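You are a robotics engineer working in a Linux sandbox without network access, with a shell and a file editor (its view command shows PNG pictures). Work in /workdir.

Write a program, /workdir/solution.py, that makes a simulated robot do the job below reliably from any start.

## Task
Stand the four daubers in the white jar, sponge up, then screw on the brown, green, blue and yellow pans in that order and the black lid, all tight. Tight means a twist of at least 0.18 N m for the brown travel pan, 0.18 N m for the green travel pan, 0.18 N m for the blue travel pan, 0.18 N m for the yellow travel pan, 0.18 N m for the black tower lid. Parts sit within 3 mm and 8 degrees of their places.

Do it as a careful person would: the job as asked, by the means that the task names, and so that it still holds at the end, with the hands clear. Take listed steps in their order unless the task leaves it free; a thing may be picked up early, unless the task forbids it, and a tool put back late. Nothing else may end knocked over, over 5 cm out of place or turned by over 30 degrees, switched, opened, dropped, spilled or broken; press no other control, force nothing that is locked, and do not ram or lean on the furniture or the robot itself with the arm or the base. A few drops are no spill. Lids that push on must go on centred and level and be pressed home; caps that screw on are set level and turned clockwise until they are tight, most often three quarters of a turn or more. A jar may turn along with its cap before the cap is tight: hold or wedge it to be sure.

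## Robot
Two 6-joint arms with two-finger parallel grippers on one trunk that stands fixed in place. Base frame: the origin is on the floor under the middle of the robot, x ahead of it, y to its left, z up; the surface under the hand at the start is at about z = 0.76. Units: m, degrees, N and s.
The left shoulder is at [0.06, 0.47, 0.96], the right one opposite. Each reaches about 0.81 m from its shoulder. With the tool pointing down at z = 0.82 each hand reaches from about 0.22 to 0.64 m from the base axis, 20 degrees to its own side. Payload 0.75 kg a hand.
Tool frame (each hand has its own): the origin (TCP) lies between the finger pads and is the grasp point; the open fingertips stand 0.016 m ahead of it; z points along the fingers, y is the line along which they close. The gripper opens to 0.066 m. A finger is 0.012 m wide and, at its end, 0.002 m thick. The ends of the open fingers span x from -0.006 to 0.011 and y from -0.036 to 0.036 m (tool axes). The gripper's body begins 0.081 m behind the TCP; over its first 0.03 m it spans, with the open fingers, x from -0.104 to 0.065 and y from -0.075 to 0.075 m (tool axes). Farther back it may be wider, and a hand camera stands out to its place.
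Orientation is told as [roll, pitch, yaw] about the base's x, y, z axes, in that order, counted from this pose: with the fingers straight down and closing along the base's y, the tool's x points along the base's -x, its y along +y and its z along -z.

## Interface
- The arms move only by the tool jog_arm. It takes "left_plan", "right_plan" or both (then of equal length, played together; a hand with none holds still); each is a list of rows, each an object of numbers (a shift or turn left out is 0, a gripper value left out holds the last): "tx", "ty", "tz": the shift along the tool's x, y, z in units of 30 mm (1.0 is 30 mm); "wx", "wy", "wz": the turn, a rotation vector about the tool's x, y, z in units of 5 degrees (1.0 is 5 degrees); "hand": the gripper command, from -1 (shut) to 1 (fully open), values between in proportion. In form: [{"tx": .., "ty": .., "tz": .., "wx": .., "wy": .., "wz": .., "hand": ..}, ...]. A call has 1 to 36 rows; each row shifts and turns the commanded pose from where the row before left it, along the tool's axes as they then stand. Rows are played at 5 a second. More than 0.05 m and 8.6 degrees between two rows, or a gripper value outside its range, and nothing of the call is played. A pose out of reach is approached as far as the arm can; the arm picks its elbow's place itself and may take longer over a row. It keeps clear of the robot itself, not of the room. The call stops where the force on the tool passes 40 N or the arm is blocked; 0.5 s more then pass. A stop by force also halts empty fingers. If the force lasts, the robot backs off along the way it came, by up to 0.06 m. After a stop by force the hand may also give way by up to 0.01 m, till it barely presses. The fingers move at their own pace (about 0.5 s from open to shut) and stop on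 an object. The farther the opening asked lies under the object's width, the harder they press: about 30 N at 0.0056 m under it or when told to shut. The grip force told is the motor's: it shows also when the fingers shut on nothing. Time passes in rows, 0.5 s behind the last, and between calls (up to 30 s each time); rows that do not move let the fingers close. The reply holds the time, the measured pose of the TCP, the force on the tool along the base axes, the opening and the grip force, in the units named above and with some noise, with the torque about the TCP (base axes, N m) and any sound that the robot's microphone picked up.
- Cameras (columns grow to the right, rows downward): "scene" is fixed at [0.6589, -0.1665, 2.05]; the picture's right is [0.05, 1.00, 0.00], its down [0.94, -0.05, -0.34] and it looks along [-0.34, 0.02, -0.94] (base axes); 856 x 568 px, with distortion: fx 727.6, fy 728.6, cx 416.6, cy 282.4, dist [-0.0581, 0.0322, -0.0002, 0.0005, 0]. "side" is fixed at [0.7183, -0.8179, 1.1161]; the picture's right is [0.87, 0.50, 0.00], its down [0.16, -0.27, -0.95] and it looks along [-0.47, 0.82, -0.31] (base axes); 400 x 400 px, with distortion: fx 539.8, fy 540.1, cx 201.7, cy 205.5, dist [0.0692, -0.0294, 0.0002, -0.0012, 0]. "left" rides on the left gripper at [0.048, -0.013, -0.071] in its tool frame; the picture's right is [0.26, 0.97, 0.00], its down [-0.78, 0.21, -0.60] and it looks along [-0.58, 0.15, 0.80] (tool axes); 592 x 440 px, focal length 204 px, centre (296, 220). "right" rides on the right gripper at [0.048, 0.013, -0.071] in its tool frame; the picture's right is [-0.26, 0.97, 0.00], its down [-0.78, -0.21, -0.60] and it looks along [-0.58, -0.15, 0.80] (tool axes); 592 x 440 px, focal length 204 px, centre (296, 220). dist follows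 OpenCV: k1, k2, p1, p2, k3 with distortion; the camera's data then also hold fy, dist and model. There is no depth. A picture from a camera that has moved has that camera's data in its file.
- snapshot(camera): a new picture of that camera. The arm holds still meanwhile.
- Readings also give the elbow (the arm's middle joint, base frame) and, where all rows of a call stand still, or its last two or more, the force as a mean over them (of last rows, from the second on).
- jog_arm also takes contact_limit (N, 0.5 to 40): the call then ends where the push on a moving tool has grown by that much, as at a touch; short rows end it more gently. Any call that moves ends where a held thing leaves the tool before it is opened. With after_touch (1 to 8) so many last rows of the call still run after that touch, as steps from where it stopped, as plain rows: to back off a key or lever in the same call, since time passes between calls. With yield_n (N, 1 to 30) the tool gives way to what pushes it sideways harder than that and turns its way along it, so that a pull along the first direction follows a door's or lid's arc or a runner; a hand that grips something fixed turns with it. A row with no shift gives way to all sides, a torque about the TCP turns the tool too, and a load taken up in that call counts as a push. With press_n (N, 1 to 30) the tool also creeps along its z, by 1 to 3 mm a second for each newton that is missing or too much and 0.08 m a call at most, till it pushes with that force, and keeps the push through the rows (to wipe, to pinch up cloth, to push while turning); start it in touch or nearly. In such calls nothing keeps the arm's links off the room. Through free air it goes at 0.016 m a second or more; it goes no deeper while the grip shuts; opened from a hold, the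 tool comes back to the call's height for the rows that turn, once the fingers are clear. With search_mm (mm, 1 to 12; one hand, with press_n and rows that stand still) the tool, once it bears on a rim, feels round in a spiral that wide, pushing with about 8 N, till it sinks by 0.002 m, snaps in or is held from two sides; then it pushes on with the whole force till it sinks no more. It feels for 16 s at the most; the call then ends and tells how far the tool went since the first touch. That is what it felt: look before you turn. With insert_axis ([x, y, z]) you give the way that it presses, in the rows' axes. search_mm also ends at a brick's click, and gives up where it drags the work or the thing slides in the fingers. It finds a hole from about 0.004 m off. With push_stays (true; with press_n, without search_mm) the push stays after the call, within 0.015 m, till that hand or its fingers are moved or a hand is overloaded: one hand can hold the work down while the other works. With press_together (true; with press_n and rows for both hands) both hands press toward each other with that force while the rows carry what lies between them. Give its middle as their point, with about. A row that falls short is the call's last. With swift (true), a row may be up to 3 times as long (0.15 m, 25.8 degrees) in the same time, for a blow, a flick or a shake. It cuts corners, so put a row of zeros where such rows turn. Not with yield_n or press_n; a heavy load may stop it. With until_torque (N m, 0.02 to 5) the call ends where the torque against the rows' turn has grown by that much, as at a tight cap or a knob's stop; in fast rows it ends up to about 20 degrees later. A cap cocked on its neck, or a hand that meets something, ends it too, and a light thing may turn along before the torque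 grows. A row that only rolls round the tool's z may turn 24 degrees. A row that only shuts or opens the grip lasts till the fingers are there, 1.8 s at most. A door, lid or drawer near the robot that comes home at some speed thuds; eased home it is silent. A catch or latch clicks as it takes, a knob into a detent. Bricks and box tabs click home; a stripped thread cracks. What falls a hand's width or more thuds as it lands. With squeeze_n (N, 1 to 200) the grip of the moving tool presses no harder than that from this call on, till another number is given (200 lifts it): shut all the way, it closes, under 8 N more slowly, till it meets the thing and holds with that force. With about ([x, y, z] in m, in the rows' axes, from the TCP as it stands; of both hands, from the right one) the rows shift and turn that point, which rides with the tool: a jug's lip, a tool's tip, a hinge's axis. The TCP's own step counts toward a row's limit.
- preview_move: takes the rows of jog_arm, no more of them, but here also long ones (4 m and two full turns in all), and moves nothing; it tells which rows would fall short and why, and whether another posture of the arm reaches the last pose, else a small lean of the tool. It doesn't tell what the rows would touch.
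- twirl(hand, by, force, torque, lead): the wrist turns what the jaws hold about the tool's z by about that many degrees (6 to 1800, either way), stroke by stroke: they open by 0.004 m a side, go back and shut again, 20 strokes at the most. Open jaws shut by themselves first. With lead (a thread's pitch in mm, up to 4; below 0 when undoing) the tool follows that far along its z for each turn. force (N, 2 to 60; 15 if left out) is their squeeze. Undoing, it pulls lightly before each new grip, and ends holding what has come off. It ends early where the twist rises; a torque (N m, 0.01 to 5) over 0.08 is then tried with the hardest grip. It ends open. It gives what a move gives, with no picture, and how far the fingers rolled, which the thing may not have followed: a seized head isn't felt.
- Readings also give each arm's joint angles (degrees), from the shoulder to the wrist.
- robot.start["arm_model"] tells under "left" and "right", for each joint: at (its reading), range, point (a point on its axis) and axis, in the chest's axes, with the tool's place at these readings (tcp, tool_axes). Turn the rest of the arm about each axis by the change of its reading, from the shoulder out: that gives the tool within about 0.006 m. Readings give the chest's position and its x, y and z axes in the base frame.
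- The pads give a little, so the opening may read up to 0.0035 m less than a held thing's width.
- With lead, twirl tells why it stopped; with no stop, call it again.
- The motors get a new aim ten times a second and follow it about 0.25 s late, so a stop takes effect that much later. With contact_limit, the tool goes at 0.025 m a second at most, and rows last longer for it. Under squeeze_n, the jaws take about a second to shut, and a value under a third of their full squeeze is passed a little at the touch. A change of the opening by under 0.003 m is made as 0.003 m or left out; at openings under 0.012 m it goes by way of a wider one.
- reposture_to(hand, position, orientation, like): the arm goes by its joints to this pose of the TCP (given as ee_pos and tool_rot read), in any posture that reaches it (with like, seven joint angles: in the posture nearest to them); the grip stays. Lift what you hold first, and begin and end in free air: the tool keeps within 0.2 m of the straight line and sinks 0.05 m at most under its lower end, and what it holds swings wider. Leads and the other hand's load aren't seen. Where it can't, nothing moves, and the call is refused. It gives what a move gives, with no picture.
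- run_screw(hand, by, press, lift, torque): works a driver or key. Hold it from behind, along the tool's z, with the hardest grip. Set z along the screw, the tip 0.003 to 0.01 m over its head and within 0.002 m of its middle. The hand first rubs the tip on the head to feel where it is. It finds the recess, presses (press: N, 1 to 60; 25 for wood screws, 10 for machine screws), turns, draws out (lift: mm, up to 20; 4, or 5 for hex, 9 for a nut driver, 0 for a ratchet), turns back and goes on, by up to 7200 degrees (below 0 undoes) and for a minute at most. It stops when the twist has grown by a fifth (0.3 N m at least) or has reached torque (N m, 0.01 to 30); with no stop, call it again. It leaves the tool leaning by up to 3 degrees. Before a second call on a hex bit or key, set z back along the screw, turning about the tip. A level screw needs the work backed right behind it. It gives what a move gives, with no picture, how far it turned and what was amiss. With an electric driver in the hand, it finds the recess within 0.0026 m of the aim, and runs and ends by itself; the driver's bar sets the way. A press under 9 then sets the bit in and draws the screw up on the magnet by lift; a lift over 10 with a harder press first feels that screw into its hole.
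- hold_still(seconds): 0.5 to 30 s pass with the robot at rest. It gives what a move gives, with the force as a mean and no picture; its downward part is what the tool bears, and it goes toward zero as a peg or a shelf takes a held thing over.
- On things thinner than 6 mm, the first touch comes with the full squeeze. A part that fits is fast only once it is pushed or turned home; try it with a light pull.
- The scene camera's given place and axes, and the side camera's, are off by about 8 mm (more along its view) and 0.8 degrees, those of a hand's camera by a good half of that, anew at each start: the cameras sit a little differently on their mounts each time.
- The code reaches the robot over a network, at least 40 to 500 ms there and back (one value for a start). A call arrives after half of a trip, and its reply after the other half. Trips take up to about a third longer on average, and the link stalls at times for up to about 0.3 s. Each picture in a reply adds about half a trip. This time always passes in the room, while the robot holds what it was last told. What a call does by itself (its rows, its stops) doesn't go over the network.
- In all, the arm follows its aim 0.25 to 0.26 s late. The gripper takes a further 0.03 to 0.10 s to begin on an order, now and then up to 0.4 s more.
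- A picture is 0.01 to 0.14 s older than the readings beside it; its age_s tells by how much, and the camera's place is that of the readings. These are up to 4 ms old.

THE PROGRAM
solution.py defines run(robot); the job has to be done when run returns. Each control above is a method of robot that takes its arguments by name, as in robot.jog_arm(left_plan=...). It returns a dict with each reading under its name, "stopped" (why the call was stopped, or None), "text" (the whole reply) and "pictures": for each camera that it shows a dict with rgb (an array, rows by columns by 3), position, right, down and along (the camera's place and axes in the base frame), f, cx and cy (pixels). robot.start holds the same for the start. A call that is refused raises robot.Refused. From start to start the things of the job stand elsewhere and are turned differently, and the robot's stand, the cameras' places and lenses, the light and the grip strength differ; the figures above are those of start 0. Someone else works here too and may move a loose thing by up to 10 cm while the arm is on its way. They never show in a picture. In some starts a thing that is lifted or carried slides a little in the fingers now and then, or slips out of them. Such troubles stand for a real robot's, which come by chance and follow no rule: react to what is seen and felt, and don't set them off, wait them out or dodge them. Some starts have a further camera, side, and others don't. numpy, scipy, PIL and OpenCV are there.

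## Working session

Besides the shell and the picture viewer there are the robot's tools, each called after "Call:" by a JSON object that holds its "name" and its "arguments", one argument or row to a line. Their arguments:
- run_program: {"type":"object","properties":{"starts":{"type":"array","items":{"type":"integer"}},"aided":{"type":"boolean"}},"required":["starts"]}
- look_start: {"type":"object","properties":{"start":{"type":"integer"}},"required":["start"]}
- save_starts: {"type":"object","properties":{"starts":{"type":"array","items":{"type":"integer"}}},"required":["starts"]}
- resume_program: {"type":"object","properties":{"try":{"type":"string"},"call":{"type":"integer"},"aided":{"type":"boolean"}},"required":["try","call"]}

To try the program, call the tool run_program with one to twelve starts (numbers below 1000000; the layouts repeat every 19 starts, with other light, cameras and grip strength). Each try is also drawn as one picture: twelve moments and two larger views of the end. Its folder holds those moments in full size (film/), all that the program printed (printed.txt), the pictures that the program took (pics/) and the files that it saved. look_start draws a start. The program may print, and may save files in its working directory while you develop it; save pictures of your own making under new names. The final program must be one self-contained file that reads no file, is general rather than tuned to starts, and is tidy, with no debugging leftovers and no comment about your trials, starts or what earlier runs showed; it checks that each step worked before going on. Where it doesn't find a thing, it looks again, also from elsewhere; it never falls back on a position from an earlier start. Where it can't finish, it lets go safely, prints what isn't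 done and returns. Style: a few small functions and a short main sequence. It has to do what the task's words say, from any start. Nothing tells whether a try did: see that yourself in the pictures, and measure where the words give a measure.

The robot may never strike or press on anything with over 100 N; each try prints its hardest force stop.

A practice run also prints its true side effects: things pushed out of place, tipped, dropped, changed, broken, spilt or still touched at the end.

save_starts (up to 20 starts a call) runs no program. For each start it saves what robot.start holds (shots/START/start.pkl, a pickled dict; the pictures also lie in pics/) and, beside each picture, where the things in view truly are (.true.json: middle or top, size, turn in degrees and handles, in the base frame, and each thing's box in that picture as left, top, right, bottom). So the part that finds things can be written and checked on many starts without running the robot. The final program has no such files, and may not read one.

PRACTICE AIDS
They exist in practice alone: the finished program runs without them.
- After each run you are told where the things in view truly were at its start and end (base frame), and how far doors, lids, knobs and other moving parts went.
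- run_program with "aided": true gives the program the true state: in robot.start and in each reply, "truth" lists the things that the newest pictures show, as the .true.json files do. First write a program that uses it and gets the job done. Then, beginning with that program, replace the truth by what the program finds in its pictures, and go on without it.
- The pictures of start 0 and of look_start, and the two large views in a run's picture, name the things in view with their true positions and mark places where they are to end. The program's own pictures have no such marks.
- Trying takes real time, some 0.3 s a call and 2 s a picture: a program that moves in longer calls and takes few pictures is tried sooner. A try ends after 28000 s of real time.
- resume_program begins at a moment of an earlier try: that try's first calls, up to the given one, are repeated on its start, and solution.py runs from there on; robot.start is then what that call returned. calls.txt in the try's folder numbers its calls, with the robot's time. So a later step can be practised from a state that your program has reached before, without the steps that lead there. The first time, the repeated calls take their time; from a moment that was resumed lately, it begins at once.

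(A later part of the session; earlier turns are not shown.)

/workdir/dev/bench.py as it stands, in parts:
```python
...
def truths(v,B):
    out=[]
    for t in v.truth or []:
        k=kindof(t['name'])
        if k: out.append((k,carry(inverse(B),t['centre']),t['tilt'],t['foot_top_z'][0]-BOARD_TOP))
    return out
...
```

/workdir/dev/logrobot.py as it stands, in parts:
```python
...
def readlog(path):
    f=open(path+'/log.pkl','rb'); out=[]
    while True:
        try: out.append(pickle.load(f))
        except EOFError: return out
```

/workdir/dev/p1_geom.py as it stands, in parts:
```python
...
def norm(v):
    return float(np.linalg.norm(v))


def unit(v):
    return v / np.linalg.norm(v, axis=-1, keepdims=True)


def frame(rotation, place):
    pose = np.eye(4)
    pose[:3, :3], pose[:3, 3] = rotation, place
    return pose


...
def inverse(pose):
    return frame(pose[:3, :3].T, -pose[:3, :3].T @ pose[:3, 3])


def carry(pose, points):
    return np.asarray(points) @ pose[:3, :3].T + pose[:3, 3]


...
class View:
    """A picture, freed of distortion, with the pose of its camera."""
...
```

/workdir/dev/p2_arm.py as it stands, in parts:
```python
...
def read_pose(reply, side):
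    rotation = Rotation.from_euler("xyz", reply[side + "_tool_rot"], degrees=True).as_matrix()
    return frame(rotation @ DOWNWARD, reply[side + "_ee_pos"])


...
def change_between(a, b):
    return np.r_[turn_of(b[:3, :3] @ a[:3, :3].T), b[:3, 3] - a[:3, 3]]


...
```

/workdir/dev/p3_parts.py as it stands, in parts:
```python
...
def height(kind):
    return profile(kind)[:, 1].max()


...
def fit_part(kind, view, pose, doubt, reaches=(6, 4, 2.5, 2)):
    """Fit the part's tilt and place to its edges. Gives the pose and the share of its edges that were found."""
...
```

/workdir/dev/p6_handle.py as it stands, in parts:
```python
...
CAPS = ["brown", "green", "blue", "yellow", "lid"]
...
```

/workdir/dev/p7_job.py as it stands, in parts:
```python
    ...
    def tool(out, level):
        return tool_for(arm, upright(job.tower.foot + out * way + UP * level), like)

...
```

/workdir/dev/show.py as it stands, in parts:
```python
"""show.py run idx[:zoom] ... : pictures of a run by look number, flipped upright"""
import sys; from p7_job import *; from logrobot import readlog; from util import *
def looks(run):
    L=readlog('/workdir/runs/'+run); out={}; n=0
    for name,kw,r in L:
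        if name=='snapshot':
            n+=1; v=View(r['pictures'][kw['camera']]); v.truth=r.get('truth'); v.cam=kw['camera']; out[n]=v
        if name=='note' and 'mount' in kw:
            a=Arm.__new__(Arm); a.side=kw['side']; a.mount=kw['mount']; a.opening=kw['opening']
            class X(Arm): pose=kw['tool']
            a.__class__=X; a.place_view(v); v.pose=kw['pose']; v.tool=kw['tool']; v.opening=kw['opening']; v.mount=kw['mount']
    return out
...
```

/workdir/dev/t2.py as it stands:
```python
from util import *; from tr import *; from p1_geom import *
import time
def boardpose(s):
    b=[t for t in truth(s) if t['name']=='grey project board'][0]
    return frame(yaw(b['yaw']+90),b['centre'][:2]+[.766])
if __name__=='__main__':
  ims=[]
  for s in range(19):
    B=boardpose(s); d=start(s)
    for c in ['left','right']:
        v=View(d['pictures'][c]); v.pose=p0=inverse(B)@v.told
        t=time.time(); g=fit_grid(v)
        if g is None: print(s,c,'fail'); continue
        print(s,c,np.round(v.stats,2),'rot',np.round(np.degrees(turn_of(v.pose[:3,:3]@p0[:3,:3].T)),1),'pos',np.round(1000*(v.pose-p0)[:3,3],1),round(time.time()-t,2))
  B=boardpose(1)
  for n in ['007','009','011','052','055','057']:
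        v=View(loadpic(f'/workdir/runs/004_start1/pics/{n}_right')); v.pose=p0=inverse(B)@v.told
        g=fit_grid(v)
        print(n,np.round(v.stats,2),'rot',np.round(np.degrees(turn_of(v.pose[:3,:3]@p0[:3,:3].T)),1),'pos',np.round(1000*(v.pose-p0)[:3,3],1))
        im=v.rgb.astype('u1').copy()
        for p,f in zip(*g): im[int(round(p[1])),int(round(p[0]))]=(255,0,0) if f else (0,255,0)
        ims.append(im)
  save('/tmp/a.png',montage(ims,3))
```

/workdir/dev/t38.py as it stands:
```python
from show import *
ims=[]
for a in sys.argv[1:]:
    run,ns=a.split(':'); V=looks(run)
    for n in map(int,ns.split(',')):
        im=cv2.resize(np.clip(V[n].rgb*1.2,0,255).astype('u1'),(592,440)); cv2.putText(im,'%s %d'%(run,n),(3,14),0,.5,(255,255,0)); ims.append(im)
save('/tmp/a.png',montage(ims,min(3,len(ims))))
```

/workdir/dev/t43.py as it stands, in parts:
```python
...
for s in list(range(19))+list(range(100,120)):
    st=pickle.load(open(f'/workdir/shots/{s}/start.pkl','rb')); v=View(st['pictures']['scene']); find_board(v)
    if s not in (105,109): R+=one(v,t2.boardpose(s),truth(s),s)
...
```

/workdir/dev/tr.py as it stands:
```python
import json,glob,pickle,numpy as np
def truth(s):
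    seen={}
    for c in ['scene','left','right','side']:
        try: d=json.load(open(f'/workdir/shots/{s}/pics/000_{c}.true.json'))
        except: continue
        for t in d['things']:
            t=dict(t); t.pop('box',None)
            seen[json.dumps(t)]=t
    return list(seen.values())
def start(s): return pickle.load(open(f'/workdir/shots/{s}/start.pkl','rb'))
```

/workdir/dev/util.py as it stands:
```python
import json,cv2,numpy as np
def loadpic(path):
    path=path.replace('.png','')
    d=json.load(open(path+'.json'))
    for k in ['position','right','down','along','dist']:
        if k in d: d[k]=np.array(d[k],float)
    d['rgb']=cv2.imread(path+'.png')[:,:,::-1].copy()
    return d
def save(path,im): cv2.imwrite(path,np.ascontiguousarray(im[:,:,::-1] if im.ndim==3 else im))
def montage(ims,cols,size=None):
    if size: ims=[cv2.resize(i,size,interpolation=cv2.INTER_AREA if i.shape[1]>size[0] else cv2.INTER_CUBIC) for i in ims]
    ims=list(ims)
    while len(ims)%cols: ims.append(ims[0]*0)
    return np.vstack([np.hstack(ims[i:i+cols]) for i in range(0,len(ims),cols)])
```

Call:
{"name": "resume_program", "arguments": {
  "try": "035_start16",
  "call": 271,
  "aided": true
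}}

```text
start 16: the program ran to its end; ended at 541 s after 14 calls; force stops 0; side effects: tower brown is still touched; picture: runs/036_start16/film.png
truly, at the start (base frame, m): white dauber jar middle [0.406, 0.104, 0.783], turned 80.0 degrees; dauber middle [0.376, -0.108, 0.78], turned 97.0 degrees; dauber middle [0.399, -0.194, 0.78], turned 124.0 degrees; dauber middle [0.469, -0.091, 0.78], turned 166.0 degrees; dauber middle [0.323, 0.166, 0.78], turned -112.0 degrees; brown travel pan middle [0.488, -0.205, 0.775], turned 19.0 degrees; green travel pan middle [0.333, 0.09, 0.775], turned 2.0 degrees; blue travel pan middle [0.305, -0.236, 0.775], turned -107.0 degrees; yellow travel pan middle [0.497, 0.164, 0.775], turned -121.0 degrees; black tower lid middle [0.343, -0.05, 0.773], turned -104.0 degrees; grey project board middle [0.388, -0.036, 0.763], turned -88.0 degrees; empty cellophane sleeve middle [0.692, 0.349, 0.76], its own corners [[0.619, 0.374, 0.76], [0.639, 0.292, 0.761], [0.765, 0.323, 0.762], [0.745, 0.406, 0.762]], 100% lying open; fine red paintbrush middle [0.624, 0.009, 0.768], turned -33.0 degrees; blue card offcut middle [0.615, 0.52, 0.76], turned 14.0 degrees; ochre pastel lid middle [0.801, 0.277, 0.772], turned -4.0 degrees; ochre pastel pan middle [0.801, 0.277, 0.767], turned -4.0 degrees
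truly, at the end (base frame, m): white dauber jar middle [0.377, -0.114, 0.785], turned -47.0 degrees; dauber middle [0.391, -0.114, 0.787], turned 56.0 degrees; dauber middle [0.378, -0.128, 0.785], turned 54.0 degrees; dauber middle [0.377, -0.099, 0.787], turned 91.0 degrees; dauber middle [0.362, -0.112, 0.785], turned -137.0 degrees; brown travel pan middle [0.333, -0.136, 0.809], turned -100.0 degrees; green travel pan middle [0.333, 0.091, 0.775], turned 2.0 degrees; blue travel pan middle [0.305, -0.236, 0.775], turned -107.0 degrees; yellow travel pan middle [0.497, 0.164, 0.775], turned -121.0 degrees; black tower lid middle [0.349, -0.036, 0.773], turned -94.0 degrees; grey project board middle [0.388, -0.036, 0.763], turned -88.0 degrees; fine red paintbrush middle [0.624, 0.009, 0.768], turned -33.0 degrees; red rubber stamp strip middle [0.727, -0.244, 0.762], turned -99.0 degrees; cloud stencil pack middle [0.722, -0.224, 0.764], turned -81.0 degrees; navy card middle [0.64, -0.42, 0.76], turned -4.0 degrees; landscape card middle [0.748, -0.038, 0.767], turned -136.0 degrees
start [('white ', [0.332, -0.141, 0.783], 0, 20.0, [0.766, 0.8]), ('brown ', [0.335, -0.14, 0.81], 2, 152.0, [0.799, 0.821])]
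[('white ', [0.332, -0.141, 0.783], 0, [0.766, 0.8]), ('dauber', [0.338, -0.128, 0.784], 0, [0.77, 0.798]), ('dauber', [0.346, -0.145, 0.784], 0, [0.77, 0.798]), ('dauber', [0.319, -0.136, 0.784], 0, [0.77, 0.798]), ('dauber', [0.325, -0.154, 0.784], 0, [0.77, 0.798])]
[0.3356, -0.137, 0.8216] [-2.9, 1.2, 168.0] [-1.2, -3.6, 6.9] [-0.1, 0.08, 0.08]
0 [('white ', [0.324, -0.136, 0.783], 0, 10.0, [0.766, 0.8]), ('brown ', [0.338, -0.141, 0.81], 3, 110.0, [0.799, 0.821])]
[0.3352, -0.1368, 0.821] [-2.9, -1.1, 126.2] [-0.4, -3.1, 5.4] [0.0, 0.02, 0.1]
1 [('white ', [0.319, -0.121, 0.783], 0, 0.0, [0.766, 0.8]), ('brown ', [0.337, -0.141, 0.81], 3, 68.0, [0.799, 0.821])]
[0.335, -0.1366, 0.8202] [-1.4, -2.7, 84.4] [-0.1, -2.2, 4.5] [0.05, 0.07, 0.11]
2 [('white ', [0.324, -0.105, 0.783], 0, -3.0, [0.766, 0.8]), ('brown ', [0.336, -0.141, 0.809], 3, 26.0, [0.798, 0.82])]
[0.3338, -0.1358, 0.8197] [0.9, -2.9, 42.5] [-1.9, -1.8, 6.6] [0.09, 0.15, 0.06]
3 [('white ', [0.336, -0.093, 0.783], 0, -3.0, [0.766, 0.8]), ('brown ', [0.334, -0.14, 0.808], 3, -16.0, [0.797, 0.819])]
[0.3329, -0.1336, 0.8197] [2.8, -1.7, 0.8] [-0.7, 0.8, 5.9] [0.08, -0.05, 0.14]
4 [('white ', [0.356, -0.093, 0.784], 1, -18.0, [0.766, 0.801]), ('brown ', [0.333, -0.137, 0.808], 3, -58.0, [0.797, 0.82])]
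[0.3324, -0.1335, 0.8203] [3.1, 0.7, -41.4] [-0.3, 1.2, 5.8] [0.2, -0.17, 0.07]
5 [('white ', [0.377, -0.114, 0.785], 5, -47.0, [0.765, 0.804]), ('brown ', [0.333, -0.136, 0.809], 2, -100.0, [0.798, 0.82])]
```

```bash
cd /workdir/dev; python - <<'EOF'
from show import *
import pickle
for s in list(range(19))+list(range(100,120)):
    st=pickle.load(open(f'/workdir/shots/{s}/start.pkl','rb')); o=[]
    for side in ('left','right'):
        m=inverse(read_pose(st,side))@View(st['pictures'][side]).told
        c=change_between(MOUNTS[side],m); o.append('%s %s'%(np.degrees(c[:3]).round(2),(c[3:]*1e3).round(1)))
    print(s,*o)
L=[x for x in readlog('/workdir/runs/035_start16') if x[0]!='note']
for i in range(250,300):
    n,kw,r=L[i]
    if n=='snapshot' and kw['camera']=='right':
        t=View(r['pictures']['right']).told@inverse(MOUNTS['right']); p=read_pose(L[i-1][2],'right')
        print(i,(t-p)[:3,3]*1e3,carry(inverse(p),t[:3,3])*1e3,[k for k in r if k not in('pictures','truth')])
EOF
```

```text
0 [-0.1  0.   0. ] [-0.5 -0.  -0.2] [-0. -0. -0.] [ 0.6 -0.  -0. ]
1 [-0.1  0.   0. ] [-0.3  0.4 -0.2] [ 0.   0.  -0.1] [ 0.2 -0.5  0.3]
2 [0.1 0.1 0.1] [-0.  -0.3 -0.1] [0.  0.1 0.1] [-0.2  0.1  0.3]
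3 [-0.1  0.  -0. ] [ 0.2 -0.  -0.3] [ 0. -0. -0.] [-0.4  0.5  0. ]
4 [ 0.  -0.1  0. ] [-0.7 -0.  -0.4] [ 0.1 -0.1 -0. ] [ 0.3 -0.3 -0.2]
5 [-0.1 -0.  -0.1] [-0.2 -0.2 -0.3] [-0.  -0.1 -0. ] [ 0.1  0.5 -0.2]
6 [ 0.  -0.   0.1] [-0.4 -0.  -0.5] [ 0.  -0.   0.1] [ 0.5 -0.   0.2]
7 [ 0.1  0.1 -0. ] [-0.2 -0.1 -0.2] [ 0.1 -0.  -0. ] [ 0.5  0.2 -0. ]
8 [ 0.1 -0.1  0.1] [-0.3  0.3 -0.2] [ 0.1 -0.  -0. ] [0.1 0.1 0.1]
9 [-0.  -0.1  0.1] [-0.4 -0.4 -0.2] [0. 0. 0.] [ 0.5 -0.  -0. ]
10 [-0.1 -0.   0. ] [-0.2 -0.1 -0.3] [-0.  -0.1 -0. ] [0.6 0.1 0. ]
11 [-0.1 -0.1  0. ] [-0.3  0.  -0.1] [-0.1 -0.1  0. ] [-0.1  0.4  0. ]
12 [-0.1  0.   0. ] [ 2.8 -0.4  2.1] [-0.1  0.1  0. ] [ 0.3 -0.5 -0. ]
13 [ 0.1 -0.   0.1] [-0.3 -0.3 -0.3] [ 0.1 -0.1  0.1] [0.8 0.6 0.3]
14 [0.  0.  0.1] [-0.7  0.4 -0.1] [ 0.  -0.   0.1] [ 0.4 -0.5  0.1]
15 [-0. -0. -0.] [ 0.1 -0.1 -0.3] [ 0.   0.1 -0.1] [-0.3  0.6 -0.3]
16 [0.  0.1 0.1] [-0.6 -0.2 -0.3] [0.  0.1 0.1] [2.5 0.8 2. ]
17 [ 0.  -0.1 -0. ] [-0.2  0.6  0. ] [ 0.1 -0.1 -0. ] [-0.2 -0.7  0.2]
18 [-0.   0.1 -0. ] [-0.5  0.1 -0.2] [-0.1  0.1 -0. ] [ 0.3 -0.   0. ]
100 [-0.1  0.1 -0.1] [-0.8  0.4 -0.3] [-0.1  0.1 -0. ] [ 0.2 -0.6 -0. ]
101 [-0.   0.1 -0. ] [-0.8  0.1 -0.2] [-0.1  0.1 -0. ] [ 0.5 -0.2  0. ]
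102 [-0.1  0.  -0. ] [ 0.1 -0.3 -0.3] [ 0.  0. -0.] [-0.2  0.3  0.2]
103 [0. 0. 0.] [ 0.2  0.2 -0.1] [ 0. -0.  0.] [-0.5  0.2 -0.1]
104 [0.1 0.  0. ] [-0.2  0.8 -0.2] [ 0.1 -0.  -0. ] [ 0.1 -0.7 -0.1]
105 [-0.1  0.   0. ] [-0.4  0.5 -0.2] [-0. -0. -0.] [-0.3 -0.3  0.4]
106 [-0.1  0.   0.1] [-0.2 -0.1 -0.3] [0.  0.  0.1] [-0.2 -0.1  0. ]
107 [ 0.1  0.  -0.1] [ 0.2  0.4 -0.2] [ 0.1 -0.  -0.1] [-0.1 -0.6  0.3]
108 [-0.   0.1  0. ] [ 0.1 -0.2 -0.1] [-0.   0.1 -0. ] [0.4 0.1 0.2]
109 [-0.1  0.1 -0.1] [ 0.  -0.3 -0.2] [-0.1 -0.  -0. ] [ 0.1  0.3 -0.1]
110 [-0.  0.  0.] [-0.4  0.3 -0.3] [0.  0.1 0. ] [ 0.2 -0.5 -0.2]
111 [-0.1 -0.   0.1] [ 0.3  0.2 -0.1] [-0.1 -0.1  0.1] [-0.3 -0.2  0.3]
112 [0.1 0.1 0. ] [-0.1 -0.2  0. ] [ 0.1  0.  -0. ] [0.2 0.5 0. ]
113 [ 0.1  0.  -0.1] [-0.2 -0.5 -0.2] [ 0.   0.1 -0. ] [ 0.3 -0.  -0.1]
114 [ 0.1 -0.   0. ] [-0.4 -0.  -0.4] [ 0.1 -0.1 -0. ] [0.2 0.3 0. ]
115 [-0.1  0.1 -0. ] [-0.3 -0.2 -0. ] [0.1 0.1 0. ] [0.6 0.2 0.1]
116 [-0.1 -0.  -0.1] [-0.6  0.1 -0.4] [-0.  -0.1 -0.1] [ 0.5 -0.4  0.1]
117 [-0.   0.  -0.1] [-0.7  0.2  0.2] [0.  0.1 0. ] [ 0.6 -0.2 -0.1]
118 [ 0.  0. -0.] [ 0.1  0.3 -0.2] [ 0.   0.  -0.1] [-0.5 -0.  -0. ]
119 [-0.1  0.1  0. ] [-0.4  0.2 -0.3] [-0.1  0.1  0.1] [ 0.4 -0.1 -0. ]
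250 [-1.4 -2.  -1.5] [2.3 0.9 1.5] ['stopped', 'text', 'taken']
260 [ 1.1  0.2 -1.6] [1.  0.4 1.7] ['stopped', 'text', 'taken']
263 [ 1.9  1.3 -1.8] [ 2.3 -0.2  1.9] ['stopped', 'text', 'taken']
267 [ 1.7  0.9 -1.8] [1.9 0.1 1.9] ['stopped', 'text', 'taken']
275 [ 1.8  1.  -2.1] [2.  0.1 2.1] ['stopped', 'text', 'taken']
279 [ 1.5  1.1 -1.5] [ 1.8 -0.2  1.6] ['stopped', 'text', 'taken']
283 [ 2.1  1.  -1.7] [2.2 0.2 1.8] ['stopped', 'text', 'taken']
292 [ 2.   0.9 -1.6] [2.2 0.2 1.7] ['stopped', 'text', 'taken']
295 [ 1.8  1.3 -2. ] [ 2.2 -0.2  2. ] ['stopped', 'text', 'taken']
299 [ 1.  -0.3 -2.1] [0.6 0.8 2.1] ['stopped', 'text', 'taken']
```

```bash
cd /workdir/dev; python - <<'EOF'
from show import *
import pickle
for run in ['035_start16','035_start13','035_start12','035_start15','035_start7','034_start0','034_start3']:
    s=int(run.split('start')[1]); st=pickle.load(open(f'/workdir/shots/{s}/start.pkl','rb'))
    L=[x for x in readlog('/workdir/runs/'+run) if x[0]!='note']
    for side in ('left','right'):
        m=inverse(read_pose(st,side))@View(st['pictures'][side]).told; C=[]; last=None
        for n,kw,r in L:
            if n=='snapshot' and kw['camera']==side:
                C.append(change_between(MOUNTS[side],inverse(read_pose(last,side))@View(r['pictures'][side]).told))
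            elif n!='snapshot': last=r
        C=np.array(C)*([57.3]*3+[1e3]*3)
        print(run,side,'start',(change_between(MOUNTS[side],m)[3:]*1e3).round(2),'median',np.median(C,0).round(2),'mad',np.median(abs(C-np.median(C,0)),0).round(2)[3:],'p90',np.percentile(np.linalg.norm((C-np.median(C,0))[:,3:],axis=1),[50,75,90]).round(2), np.median(C[:3,3:],0).round(2))
EOF
```

```text
035_start16 left start [-0.6 -0.2 -0.3] median [ 0.1  0.   0.1 -0.6  0.1 -0.1] mad [0.1 0.2 0.2] p90 [0.4 0.6 0.7] [-0.5 -0.1 -0.2]
035_start16 right start [2.5 0.8 2. ] median [0.  0.  0.1 2.4 0.4 1.9] mad [0.3 0.3 0.1] p90 [0.5 0.6 0.7] [2.4 1.  1.9]
035_start13 left start [-0.3 -0.3 -0.2] median [ 0.  -0.1  0.1 -0.7 -0.1 -0.2] mad [0.2 0.2 0.1] p90 [0.5 0.6 0.9] [-0.7 -0.1 -0.3]
035_start13 right start [0.8 0.6 0.3] median [0.1 0.  0.1 0.3 0.5 0.2] mad [0.2 0.1 0.1] p90 [0.4 0.5 0.8] [0.  0.5 0.3]
035_start12 left start [ 2.8 -0.4  2.1] median [-0.   0.  -0.   2.3 -0.3  2.1] mad [0.2 0.1 0.1] p90 [0.3 0.4 0.6] [ 2.3 -0.2  2.1]
035_start12 right start [ 0.2 -0.5 -0. ] median [ 0.   0.  -0.  -0.2 -0.1 -0. ] mad [0.3 0.2 0.1] p90 [0.6 0.6 0.8] [ 0.4 -0.4 -0.2]
035_start15 left start [ 0.1 -0.1 -0.3] median [-0.   0.  -0.  -0.7 -0.2  0.3] mad [0.2 0.1 0.3] p90 [0.4 0.7 1. ] [-0.2 -0.3 -0.2]
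035_start15 right start [-0.3  0.6 -0.2] median [ 0.  -0.  -0.   0.2  0.1 -0.1] mad [0.4 0.2 0.1] p90 [0.7 0.8 0.9] [-0.6  0.  -0.1]
035_start7 left start [-0.2 -0.1 -0.2] median [ 0.  -0.1 -0.  -0.7  0.2  0.2] mad [0.1 0.2 0.4] p90 [0.5 0.6 0.7] [-0.5 -0.  -0.2]
035_start7 right start [ 0.5  0.2 -0.1] median [ 0.  -0.   0.   0.  -0.1  0. ] mad [0.2 0.4 0.1] p90 [0.5 0.6 0.7] [ 0.   0.3 -0.2]
034_start0 left start [-0.5 -0.  -0.2] median [-0.1  0.  -0.  -0.7  0.4  0.3] mad [0.1 0.2 0.3] p90 [0.4 0.5 0.7] [-0.5  0.1 -0.4]
034_start0 right start [ 0.6 -0.  -0. ] median [ 0.  -0.  -0.   0.1 -0.3  0. ] mad [0.2 0.3 0.1] p90 [0.5 0.7 0.7] [0.2 0.3 0. ]
034_start3 left start [ 0.2 -0.  -0.3] median [-0.   0.   0.  -0.4 -0.  -0. ] mad [0.2 0.1 0.2] p90 [0.4 0.5 0.5] [-0.2  0.  -0.1]
034_start3 right start [-0.4  0.5  0. ] median [ 0.  -0.   0.  -0.1 -0.1  0. ] mad [0.3 0.3 0.1] p90 [0.5 0.7 0.9] [-0.3 -0.1  0. ]
```

```bash
cd /workdir/dev; grep -B1 "TROUBLE.*slipped" ../runs/035_start16/dbg.txt | cut -c1-150;  grep -h "load" ../runs/03[45]*/dbg.txt | awk '$NF<0.7' | wc -l;  grep "load" ../runs/03[45]*/dbg.txt | awk '$NF<0.66' | cut -c9-150;  python t38.py 035_start10:95,99,100 ; cat t36.py
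```

```text
   load 19 [-1.4 -0.4 31.9] tilt [-0.4  0.1] was [ 2.9 -0.  32.1] tilt [-0.1  0.1] q 1.00
TROUBLE the dauber has slipped in the fingers at call 86 pic 19
--
   load 79 [-0.5 -0.4 20. ] tilt [7. 3.] was [ 3.6  0.  21.5] tilt [-0.  -0.1] q 0.52
TROUBLE the brown has slipped in the fingers at call 473 pic 79
--
   load 120 [-0.1  0.1 19.6] tilt [8.2 2.5] was [ 3.4  0.  21.9] tilt [ 0.  -0.1] q 0.57
TROUBLE the brown has slipped in the fingers at call 646 pic 120
--
   load 173 [ 0.6  0.3 20.2] tilt [7.7 2.5] was [ 5.   0.  22.6] tilt [-0.4 -0.1] q 0.66
TROUBLE the yellow has slipped in the fingers at call 1101 pic 173
--
   load 177 [-0.3 -0.4 21.2] tilt [7.4 2.4] was [ 4.  -0.  22.9] tilt [0.1 0.2] q 0.60
TROUBLE the yellow has slipped in the fingers at call 1129 pic 177
37
034_start2/dbg.txt:   load 90 [ 3.6  0.  20.9] tilt [0.5 0.2] was [ 3.7 -0.  21. ] tilt [-0.   0.1] q 0.52
034_start2/dbg.txt:   load 93 [ 3.4  0.1 21.2] tilt [ 1.2 -0.3] was [ 3.4  0.2 21.3] tilt [ 0.6 -0.5] q 0.54
034_start3/dbg.txt:   load 30 [ 8.8  0.4 28.5] tilt [-23.2  -0.3] was [ 9.   0.1 28.3] tilt [-23.1  -0.4] q 0.51
034_start7/dbg.txt:   load 13 [ 4.4  0.3 31.2] tilt [-0.1 -0.2] was [ 4.   0.1 31.2] tilt [-0.2 -0.3] q 0.40
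034_start7/dbg.txt:   load 17 [ 3.5  0.  33. ] tilt [0.1 0.2] was [ 3.5 -0.1 33. ] tilt [0.1 0.2] q 0.43
034_start7/dbg.txt:   load 25 [ 3.9  0.  29.8] tilt [-0. -0.] was [ 3.4  0.  29.8] tilt [-0.1 -0. ] q 0.43
034_start7/dbg.txt:   load 29 [ 1.6  0.1 29.5] tilt [0.4 0.1] was [ 1.5 -0.  29.5] tilt [0.4 0. ] q 0.44
035_start10/dbg.txt:   load 95 [ 3.9  0.3 21.5] tilt [0.2 1.4] was [ 3.9 -0.  21.5] tilt [-0.5  0. ] q 0.36
035_start10/dbg.txt:   load 99 [ 1.3  0.2 21.1] tilt [1.1 0.1] was [ 2.8 -0.  21.2] tilt [-0.   0.2] q 0.51
035_start10/dbg.txt:   load 101 [ 1.3 -0.  21.7] tilt [0.6 0.4] was [ 1.4 -0.  21.5] tilt [0.4 0.5] q 0.64
035_start11/dbg.txt:   load 40 [ 3.3  0.2 31.8] tilt [-0.8 -0.6] was [ 3.3  0.1 31.9] tilt [-0.7 -0.5] q 0.63
035_start11/dbg.txt:   load 104 [ 2.7  1.  22.4] tilt [-0.2 -0.3] was [ 3.4  0.  22.1] tilt [-0.  -0.2] q 0.62
035_start12/dbg.txt:   load 31 [ 6.3 -3.8 30.1] tilt [-12.   -0.7] was [ 7.4  0.1 29.8] tilt [-11.9  -0.3] q 0.26
035_start12/dbg.txt:   load 99 [ 3.4  0.1 23.3] tilt [ 0.2 -0.3] was [ 2.8  0.  23.1] tilt [-0.1 -0.2] q 0.57
035_start13/dbg.txt:   load 32 [ 4.  -0.1 28.9] tilt [0.3 0.3] was [ 3.8 -0.2 29. ] tilt [0.2 0.3] q 0.61
035_start14/dbg.txt:   load 126 [ 2.7  0.5 22.6] tilt [-2.2 -1.5] was [ 2.9  0.  22.1] tilt [ 0.1 -0.2] q 0.61
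035_start16/dbg.txt:   load 39 [ 0.6 -0.3 30.9] tilt [0.2 0.1] was [ 0.3 -0.3 30.9] tilt [0.1 0.1] q 0.61
035_start16/dbg.txt:   load 79 [-0.5 -0.4 20. ] tilt [7. 3.] was [ 3.6  0.  21.5] tilt [-0.  -0.1] q 0.52
035_start16/dbg.txt:   load 120 [-0.1  0.1 19.6] tilt [8.2 2.5] was [ 3.4  0.  21.9] tilt [ 0.  -0.1] q 0.57
035_start16/dbg.txt:   load 121 [-0.2  0.6 19.5] tilt [8.2 2.1] was [ 3.4  0.  21.9] tilt [ 0.  -0.1] q 0.61
035_start16/dbg.txt:   load 177 [-0.3 -0.4 21.2] tilt [7.4 2.4] was [ 4.  -0.  22.9] tilt [0.1 0.2] q 0.60
035_start7/dbg.txt:   load 31 [10.3 -0.9 29.2] tilt [-23.   -0.9] was [10.5  0.2 29.3] tilt [-23.2  -0.8] q 0.40
035_start8/dbg.txt:   load 41 [ 3.9  0.2 31. ] tilt [-0.2  0.2] was [ 3.7  0.1 31. ] tilt [-0.3  0.1] q 0.65
035_start8/dbg.txt:   load 101 [ 2.9  0.2 22.1] tilt [ 1.1 -0.4] was [ 3.4  0.  22.1] tilt [ 0.2 -0.1] q 0.63
"""offline plan check on true layouts"""
from p7_job import *; import pickle,json,time,t2,sys
from tr import *
class R: pass
def kindof(n): return next((k for k in ('jar','lid','dauber','brown','green','blue','yellow') if k in n and ('travel' in n or 'dauber' in n or 'tower' in n)),None)
def mkjob(s):
    r=R(); r.start=pickle.load(open(f'/workdir/shots/{s}/start.pkl','rb')); job=Job(r); B=t2.boardpose(s)
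    job.left.base=job.right.base=inverse(B); parts=[]
    for t in truth(s):
        k=kindof(t['name'])
        if not k: continue
        c=carry(inverse(B),t['centre'])
        R_=lying(180 if t['centre'][0]<.35 else 0) if t['tilt']>45 else np.eye(3)
        parts.append(Part(k,frame(R_,c-R_[:,2]*height(k)/2),0.))
    job.tower=next(p for p in parts if p.kind=='jar'); job.loose=[p for p in parts if p is not job.tower]; return job
import p6_handle,p7_job
def fake_take(job,arm,part,grip,az): job.replace(part,None); arm.load=part; arm.g=grip; return part
def fake_put(job,arm,goal,like):
    if job.tower is None: job.tower=goal
    else: job.loose.append(goal)
    arm.load=None
    print(' [%s %s%d %s R%.2f]'%(goal.kind[:3],arm.side[0],arm.g.lean,(goal.foot[:2]*1e3).astype(int),norm((goal.foot-job.right.shoulder)[:2])),end='')
p6_handle.take=fake_take; p6_handle.park=lambda *a:None; p6_handle.put_down=fake_put; p6_handle.say=lambda *a:None
def play(job):
    t0=time.time()
    try:
        for i in range(5):
            if not well_placed(job): move_part(job, job.tower, lambda spot: site_cost(job, spot, 0.08))
        if not well_placed(job): raise Trouble('not placed')
        for k in ['dauber']*4+CAPS:
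            if not any(p.kind==k for p in job.loose): continue
            fetch(job,k); job.right.load=None
            if k!='dauber': l=cap_level(CAPS.index(k)); job.tower=Part(k,upright(job.tower.foot+UP*l),l)
    except Trouble as e: print(' TROUBLE',e,end='')
    print(' %.0fs'%(time.time()-t0),flush=True)
if __name__=='__main__':
  for s in map(int,sys.argv[1:]) if sys.argv[1:] else range(19):
    job=mkjob(s); print(s,len(job.loose),'R%.2f'%norm((job.tower.foot-job.right.shoulder)[:2]),end=''); play(job)
```

View /tmp/a.png

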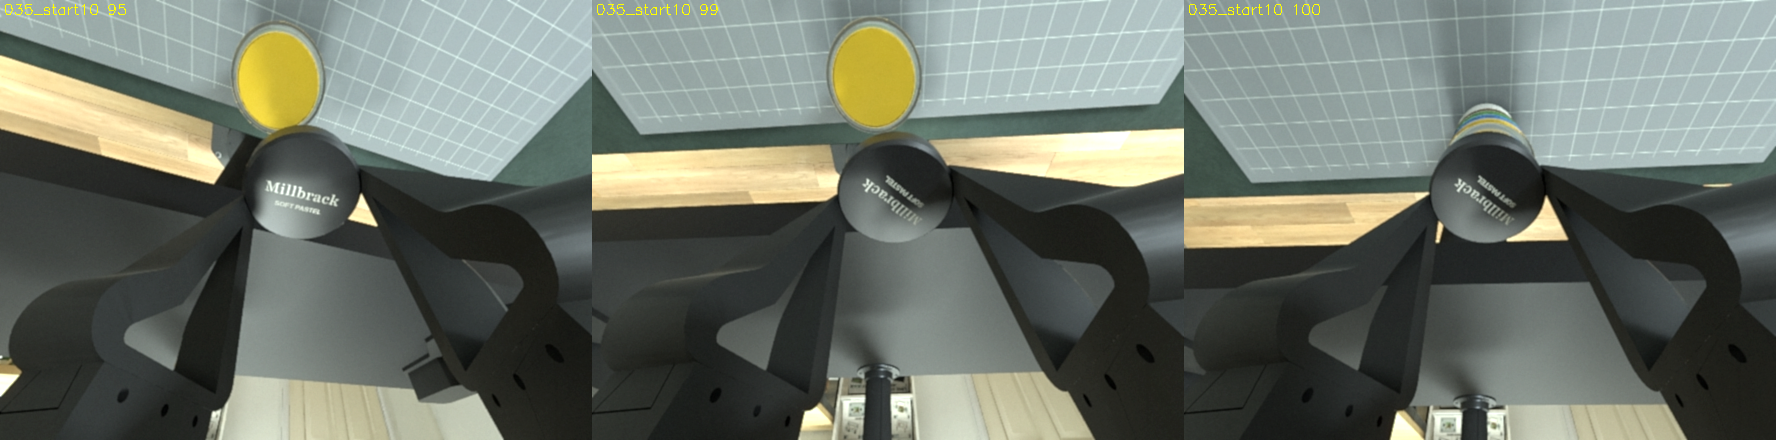

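```bash
cd /workdir/dev; cat dbg.py | head -30; cat > t43.py <<'EOF'
import sys; args=sys.argv[1:]; sys.argv=sys.argv[:1]
from show import *; from bench import truths
import t2,re,pickle
def tilted(t):
    a,b=np.radians(t); z=np.array([a,b,-np.sqrt(1-a*a-b*b)]); x=unit(np.cross([0,1,0],z)); return np.stack([x,np.cross(z,x),z],1)
data=[]
for run in args:
    V=looks(run); B=t2.boardpose(int(re.search(r'start(\d+)',run)[1])%19); first=None; kind=None
    for l in open('/workdir/runs/%s/dbg.txt'%run):
        m=re.match(r'\s+seen (\w+)',l)
        if m: lastseen=m[1]
        if l.startswith('   grip'): first=None; kind=lastseen
        m=re.match(r'\s+load (\d+) \[(.*?)\] tilt \[(.*?)\] was \[(.*?)\] tilt \[(.*?)\] q (.*)',l)
        if not m: continue
        f=lambda i:np.array(m[i].split(),float); v=V[int(m[1])]
        if first is None: first=frame(tilted(f(5)),f(4)/1e3)
        T=[(c,t) for k,c,t,z in truths(v,B) if k==kind]
        if not T: continue
        old=frame(tilted(f(3)),f(2)/1e3); c=min(T,key=lambda t:norm(t[0]-v.tool[:3,3]))
        v.truth=None; v.rgb=v.rgb.astype(np.float16)
        data.append((run,int(m[1]),kind,v,first,old,float(m[6]),c))
pickle.dump(data,open('/tmp/held.pkl','wb')); print(len(data))
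EOF
python t43.py 034_start{0,2,3,4,6} 035_start{7,8,10,11,12,13,14,15,16,17,18}; ls -la /tmp/held.pkl
```

```text
import numpy as np, os
np.set_printoptions(suppress=True,linewidth=220,precision=1)
_f=[]
def say(*a,end='\n'):
    if os.getcwd().endswith('/dev'): return print(*a,end=end,flush=True)
    if not _f: _f.append(open('dbg.txt','w'))
    print(*a,file=_f[0],end=end,flush=True)
def sh(p): return '%s tilt %s'%(p[:3,3]*1e3,np.degrees(p[:2,2]))
[0, 0]
861
-rw-r--r-- 1 agent agent 1570919317 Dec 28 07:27 /tmp/held.pkl/workdir/dev/t43.py:5: RuntimeWarning: invalid value encountered in sqrt
  a,b=np.radians(t); z=np.array([a,b,-np.sqrt(1-a*a-b*b)]); x=unit(np.cross([0,1,0],z)); return np.stack([x,np.cross(z,x),z],1)
```

```bash
cd /workdir/dev; cat > t44.py <<'EOF'
from p7_job import *; import pickle
D=[d for d in pickle.load(open('/tmp/held.pkl','rb')) if d[2] in CAPS and abs(d[4][0,2])<.1]
rng=np.random.default_rng(0); out=[]
for run,n,kind,v,first,old,q0,(c,t) in D[::2]:
    v.rgb=v.rgb.astype(np.float32); row={}
    def err(p): return np.r_[carry(inverse(v.tool)[:3,:3] is None or frame(v.tool[:3,:3].T,0), carry(p,UP*height(kind)/2)-c)*1e3, np.degrees(np.arccos(min(1,p[2,2])))-t]
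    row['old']=np.r_[err(v.tool@old),q0]
    for name,doubt in (('z.5',[.002,.002,.002,.003,.003,.0005]),('z2',[.002,.002,.002,.003,.003,.002]),('t.007',[.007,.007,.007,.003,.003,.001])):
        p,q=fit_part(kind,v,v.tool@first,np.array(doubt),(8,5,3,2)); row[name]=np.r_[err(p),q]
    out.append((run,n,kind,row)); v.rgb=None
pickle.dump(out,open('/tmp/o.pkl','wb'))
np.set_printoptions(precision=2)
for sel in ('pan','lid'):
  for name in out[0][3]:
    E=np.array([r[name] for _,_,k,r in out if (k=='lid')==(sel=='lid')]); print(sel,name,len(E),'mean',E.mean(0),'sd',E.std(0),'q5',np.percentile(E[:,4],[1,5,20]))
EOF
python t44.py
```

```text
pan old 250 mean [-0.37  0.3   0.87  0.05  0.97] sd [0.56 0.67 0.45 1.05 0.05] q5 [0.72 0.92 0.96]
pan z.5 250 mean [-0.29  0.26  0.75  0.11  0.95] sd [0.61 0.66 0.56 0.92 0.09] q5 [0.63 0.83 0.94]
pan z2 250 mean [-0.29  0.27  0.73  0.11  0.96] sd [0.67 0.67 0.6  0.92 0.06] q5 [0.74 0.85 0.95]
pan t.007 250 mean [-0.3   0.26  0.75  0.03  0.96] sd [0.64 0.67 0.53 0.8  0.05] q5 [0.75 0.86 0.95]
lid old 48 mean [-0.37  0.3   0.33 -0.06  0.86] sd [0.65 0.77 0.38 0.74 0.16] q5 [0.43 0.55 0.7 ]
lid z.5 48 mean [-0.37  0.26  0.22  0.01  0.84] sd [0.66 0.74 0.45 0.7  0.18] q5 [0.38 0.53 0.68]
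lid z2 48 mean [-0.33  0.27 -0.03  0.01  0.85] sd [0.69 0.75 1.11 0.7  0.17] q5 [0.39 0.5  0.7 ]
lid t.007 48 mean [-0.36  0.27  0.16 -0.03  0.85] sd [0.66 0.74 0.58 0.68 0.17] q5 [0.43 0.53 0.7 ]
```

```bash
cd /workdir/dev; python - <<'EOF'
import re,glob,numpy as np
for f in sorted(glob.glob('/workdir/runs/03[245]_*/dbg.txt')):
    if 'start16' in f: continue
    prev=''
    for l in open(f):
        m=re.match(r'\s+load (\d+) \[(.*?)\] tilt \[(.*?)\] was \[(.*?)\] tilt \[(.*?)\] q (.*)',l)
        if m:
            g=lambda i:np.array(m[i].split(),float)
            if np.linalg.norm(g(2)-g(4))>2 or np.linalg.norm(g(3)-g(5))>2.5: print(f[14:26],l.strip(),'|',prev[:30].strip())
        if not l.startswith(('   move','   look')): prev=l
EOF
```

```text
032_start12/ load 10 [ 5.7  0.1 25.5] tilt [-18.1   0.3] was [ 9.7 -0.  26. ] tilt [-23.5   0.2] q 0.69 | grip 0.0528 21.8 [1.  0.4 1
032_start12/ load 31 [ 3.2  0.2 30.4] tilt [-11.9   0.1] was [ 5.9  0.  30. ] tilt [-11.7  -0. ] q 0.68 | grip 0.0136 13.6 [-0.9 -0.4
032_start12/ load 52 [ 3.3  0.  21.8] tilt [-12.4   0.4] was [ 5.9  0.  22.2] tilt [-12.   -0.1] q 1.00 | grip 0.0528 22.2 [1.  0.5 0
032_start12/ load 66 [ 3.  -0.  22.9] tilt [-2.   1.3] was [ 2.8 -0.  22. ] tilt [0.3 0.2] q 0.98 | grip 0.0524 22.1 [-0.2 -1.
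032_start5/d load 67 [ 3.7  0.3 23.1] tilt [ 2.8 -0.6] was [ 3.4  0.  21.3] tilt [-0.1 -0.1] q 0.74 | grip 0.0539 30.7 [ 0.4 -0.1
032_start5/d load 68 [ 2.8  0.4 23.7] tilt [ 5.2 -1.3] was [ 3.7  0.3 23.1] tilt [ 2.8 -0.6] q 0.89 | seen jar [-44.2 -59.8   0.
032_start5/d load 70 [ 3.4  0.1 24.9] tilt [-0.8 -0.8] was [ 2.6  0.4 24. ] tilt [ 5.6 -1.4] q 0.97 | SEAT brown [ 0.2 -0.2  7.9]
032_start5/d load 104 [ 3.4 -0.1 25.2] tilt [-0.4  0.8] was [ 3.1 -0.  22.2] tilt [-0.   0.1] q 1.00 | grip 0.0518 31.0 [0.1 0.2 0
032_start5/d load 107 [ 4.1  0.1 24.6] tilt [0.  0.4] was [ 4.3 -0.1 21.8] tilt [1.  0.8] q 0.56 | seen blue [-42.  -55.9  57.
034_start4/d load 39 [10.   0.  30.5] tilt [-11.5  -0.1] was [ 7.3  0.  31.1] tilt [-11.9  -0. ] q 1.00 | grip 0.0137 12.9 [ 0.5 -0.9
034_start4/d load 98 [ 2.8 -0.  21.5] tilt [ 0.8 -1. ] was [ 3.1  0.3 22.1] tilt [-0.9 -3. ] q 1.00 | SEAT lid [-0.5 -0.4  8.6] [
034_start6/d load 44 [ 2.9  0.6 23.6] tilt [ 2.5 -6.3] was [ 3.   0.  21.9] tilt [ 0.  -0.1] q 0.92 | grip 0.0538 32.9 [-0.   0.3
034_start6/d load 47 [ 2.3  1.  24.6] tilt [ 1.1 -5.6] was [ 2.2  1.  24.9] tilt [ 4.  -8.1] q 0.99 | SEAT brown [-0.6 -0.5  7.7]
034_start6/d load 51 [ 2.9  0.8 24.3] tilt [-2.  -4.9] was [ 2.4  0.9 24.2] tilt [ 1.4 -5.6] q 0.97 | 5:0.11/-0.06 10:0.09/-0.08 15
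035_start10/ load 60 [ 2.9  0.1 25.8] tilt [ 0.1 -0.3] was [ 3.1 -0.  23.1] tilt [-0.1  0. ] q 0.92 | grip 0.0518 33.0 [ 0.1 -0.4
035_start12/ load 10 [ 5.6  0.  22.7] tilt [-21.    0.8] was [ 7.9 -0.  23.8] tilt [-23.2   0. ] q 0.76 | grip 0.0528 22.0 [-0.7  0.2
035_start12/ load 31 [ 6.3 -3.8 30.1] tilt [-12.   -0.7] was [ 7.4  0.1 29.8] tilt [-11.9  -0.3] q 0.26 | grip 0.0136 13.7 [ 0.6  0.8
035_start12/ load 51 [ 2.2  0.1 22.8] tilt [ 1.6 -0.9] was [ 2.   0.3 22.4] tilt [ 4.4 -1.1] q 1.00 | SEAT brown [0.3 0.6 7.3] [0
035_start12/ load 60 [ 5.1 -0.1 20.2] tilt [-23.2   0.5] was [ 8.3  0.  20.9] tilt [-23.5  -0.1] q 1.00 | grip 0.0532 22.0 [1.4 1.1 0
035_start12/ load 97 [ 3.5  0.  20. ] tilt [-23.5   0.8] was [ 6.1  0.  20.4] tilt [-23.2  -0.1] q 0.70 | grip 0.0536 22.1 [-0.7  0.5
035_start14/ load 23 [10.7 -0.6 22.5] tilt [-41.1  -0.4] was [12.2  0.  21.2] tilt [-40.5  -0.1] q 0.99 | grip 0.0134 15.8 [0.7 0.2 0
035_start14/ load 63 [ 6.6 -0.1 18.8] tilt [-23.4   0.3] was [ 6.4 -0.1 20.8] tilt [-23.1   0.5] q 0.90 | grip 0.0533 27.2 [-0.5  0.1
035_start14/ load 126 [ 2.7  0.5 22.6] tilt [-2.2 -1.5] was [ 2.9  0.  22.1] tilt [ 0.1 -0.2] q 0.61 | grip 0.0526 26.7 [-0.1  0.3
035_start14/ load 127 [ 2.5  0.1 22.2] tilt [ 0.3 -0.7] was [ 2.7  0.5 22.6] tilt [-2.2 -1.5] q 0.86 | seen yellow [-74.2 -27.1  7
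```

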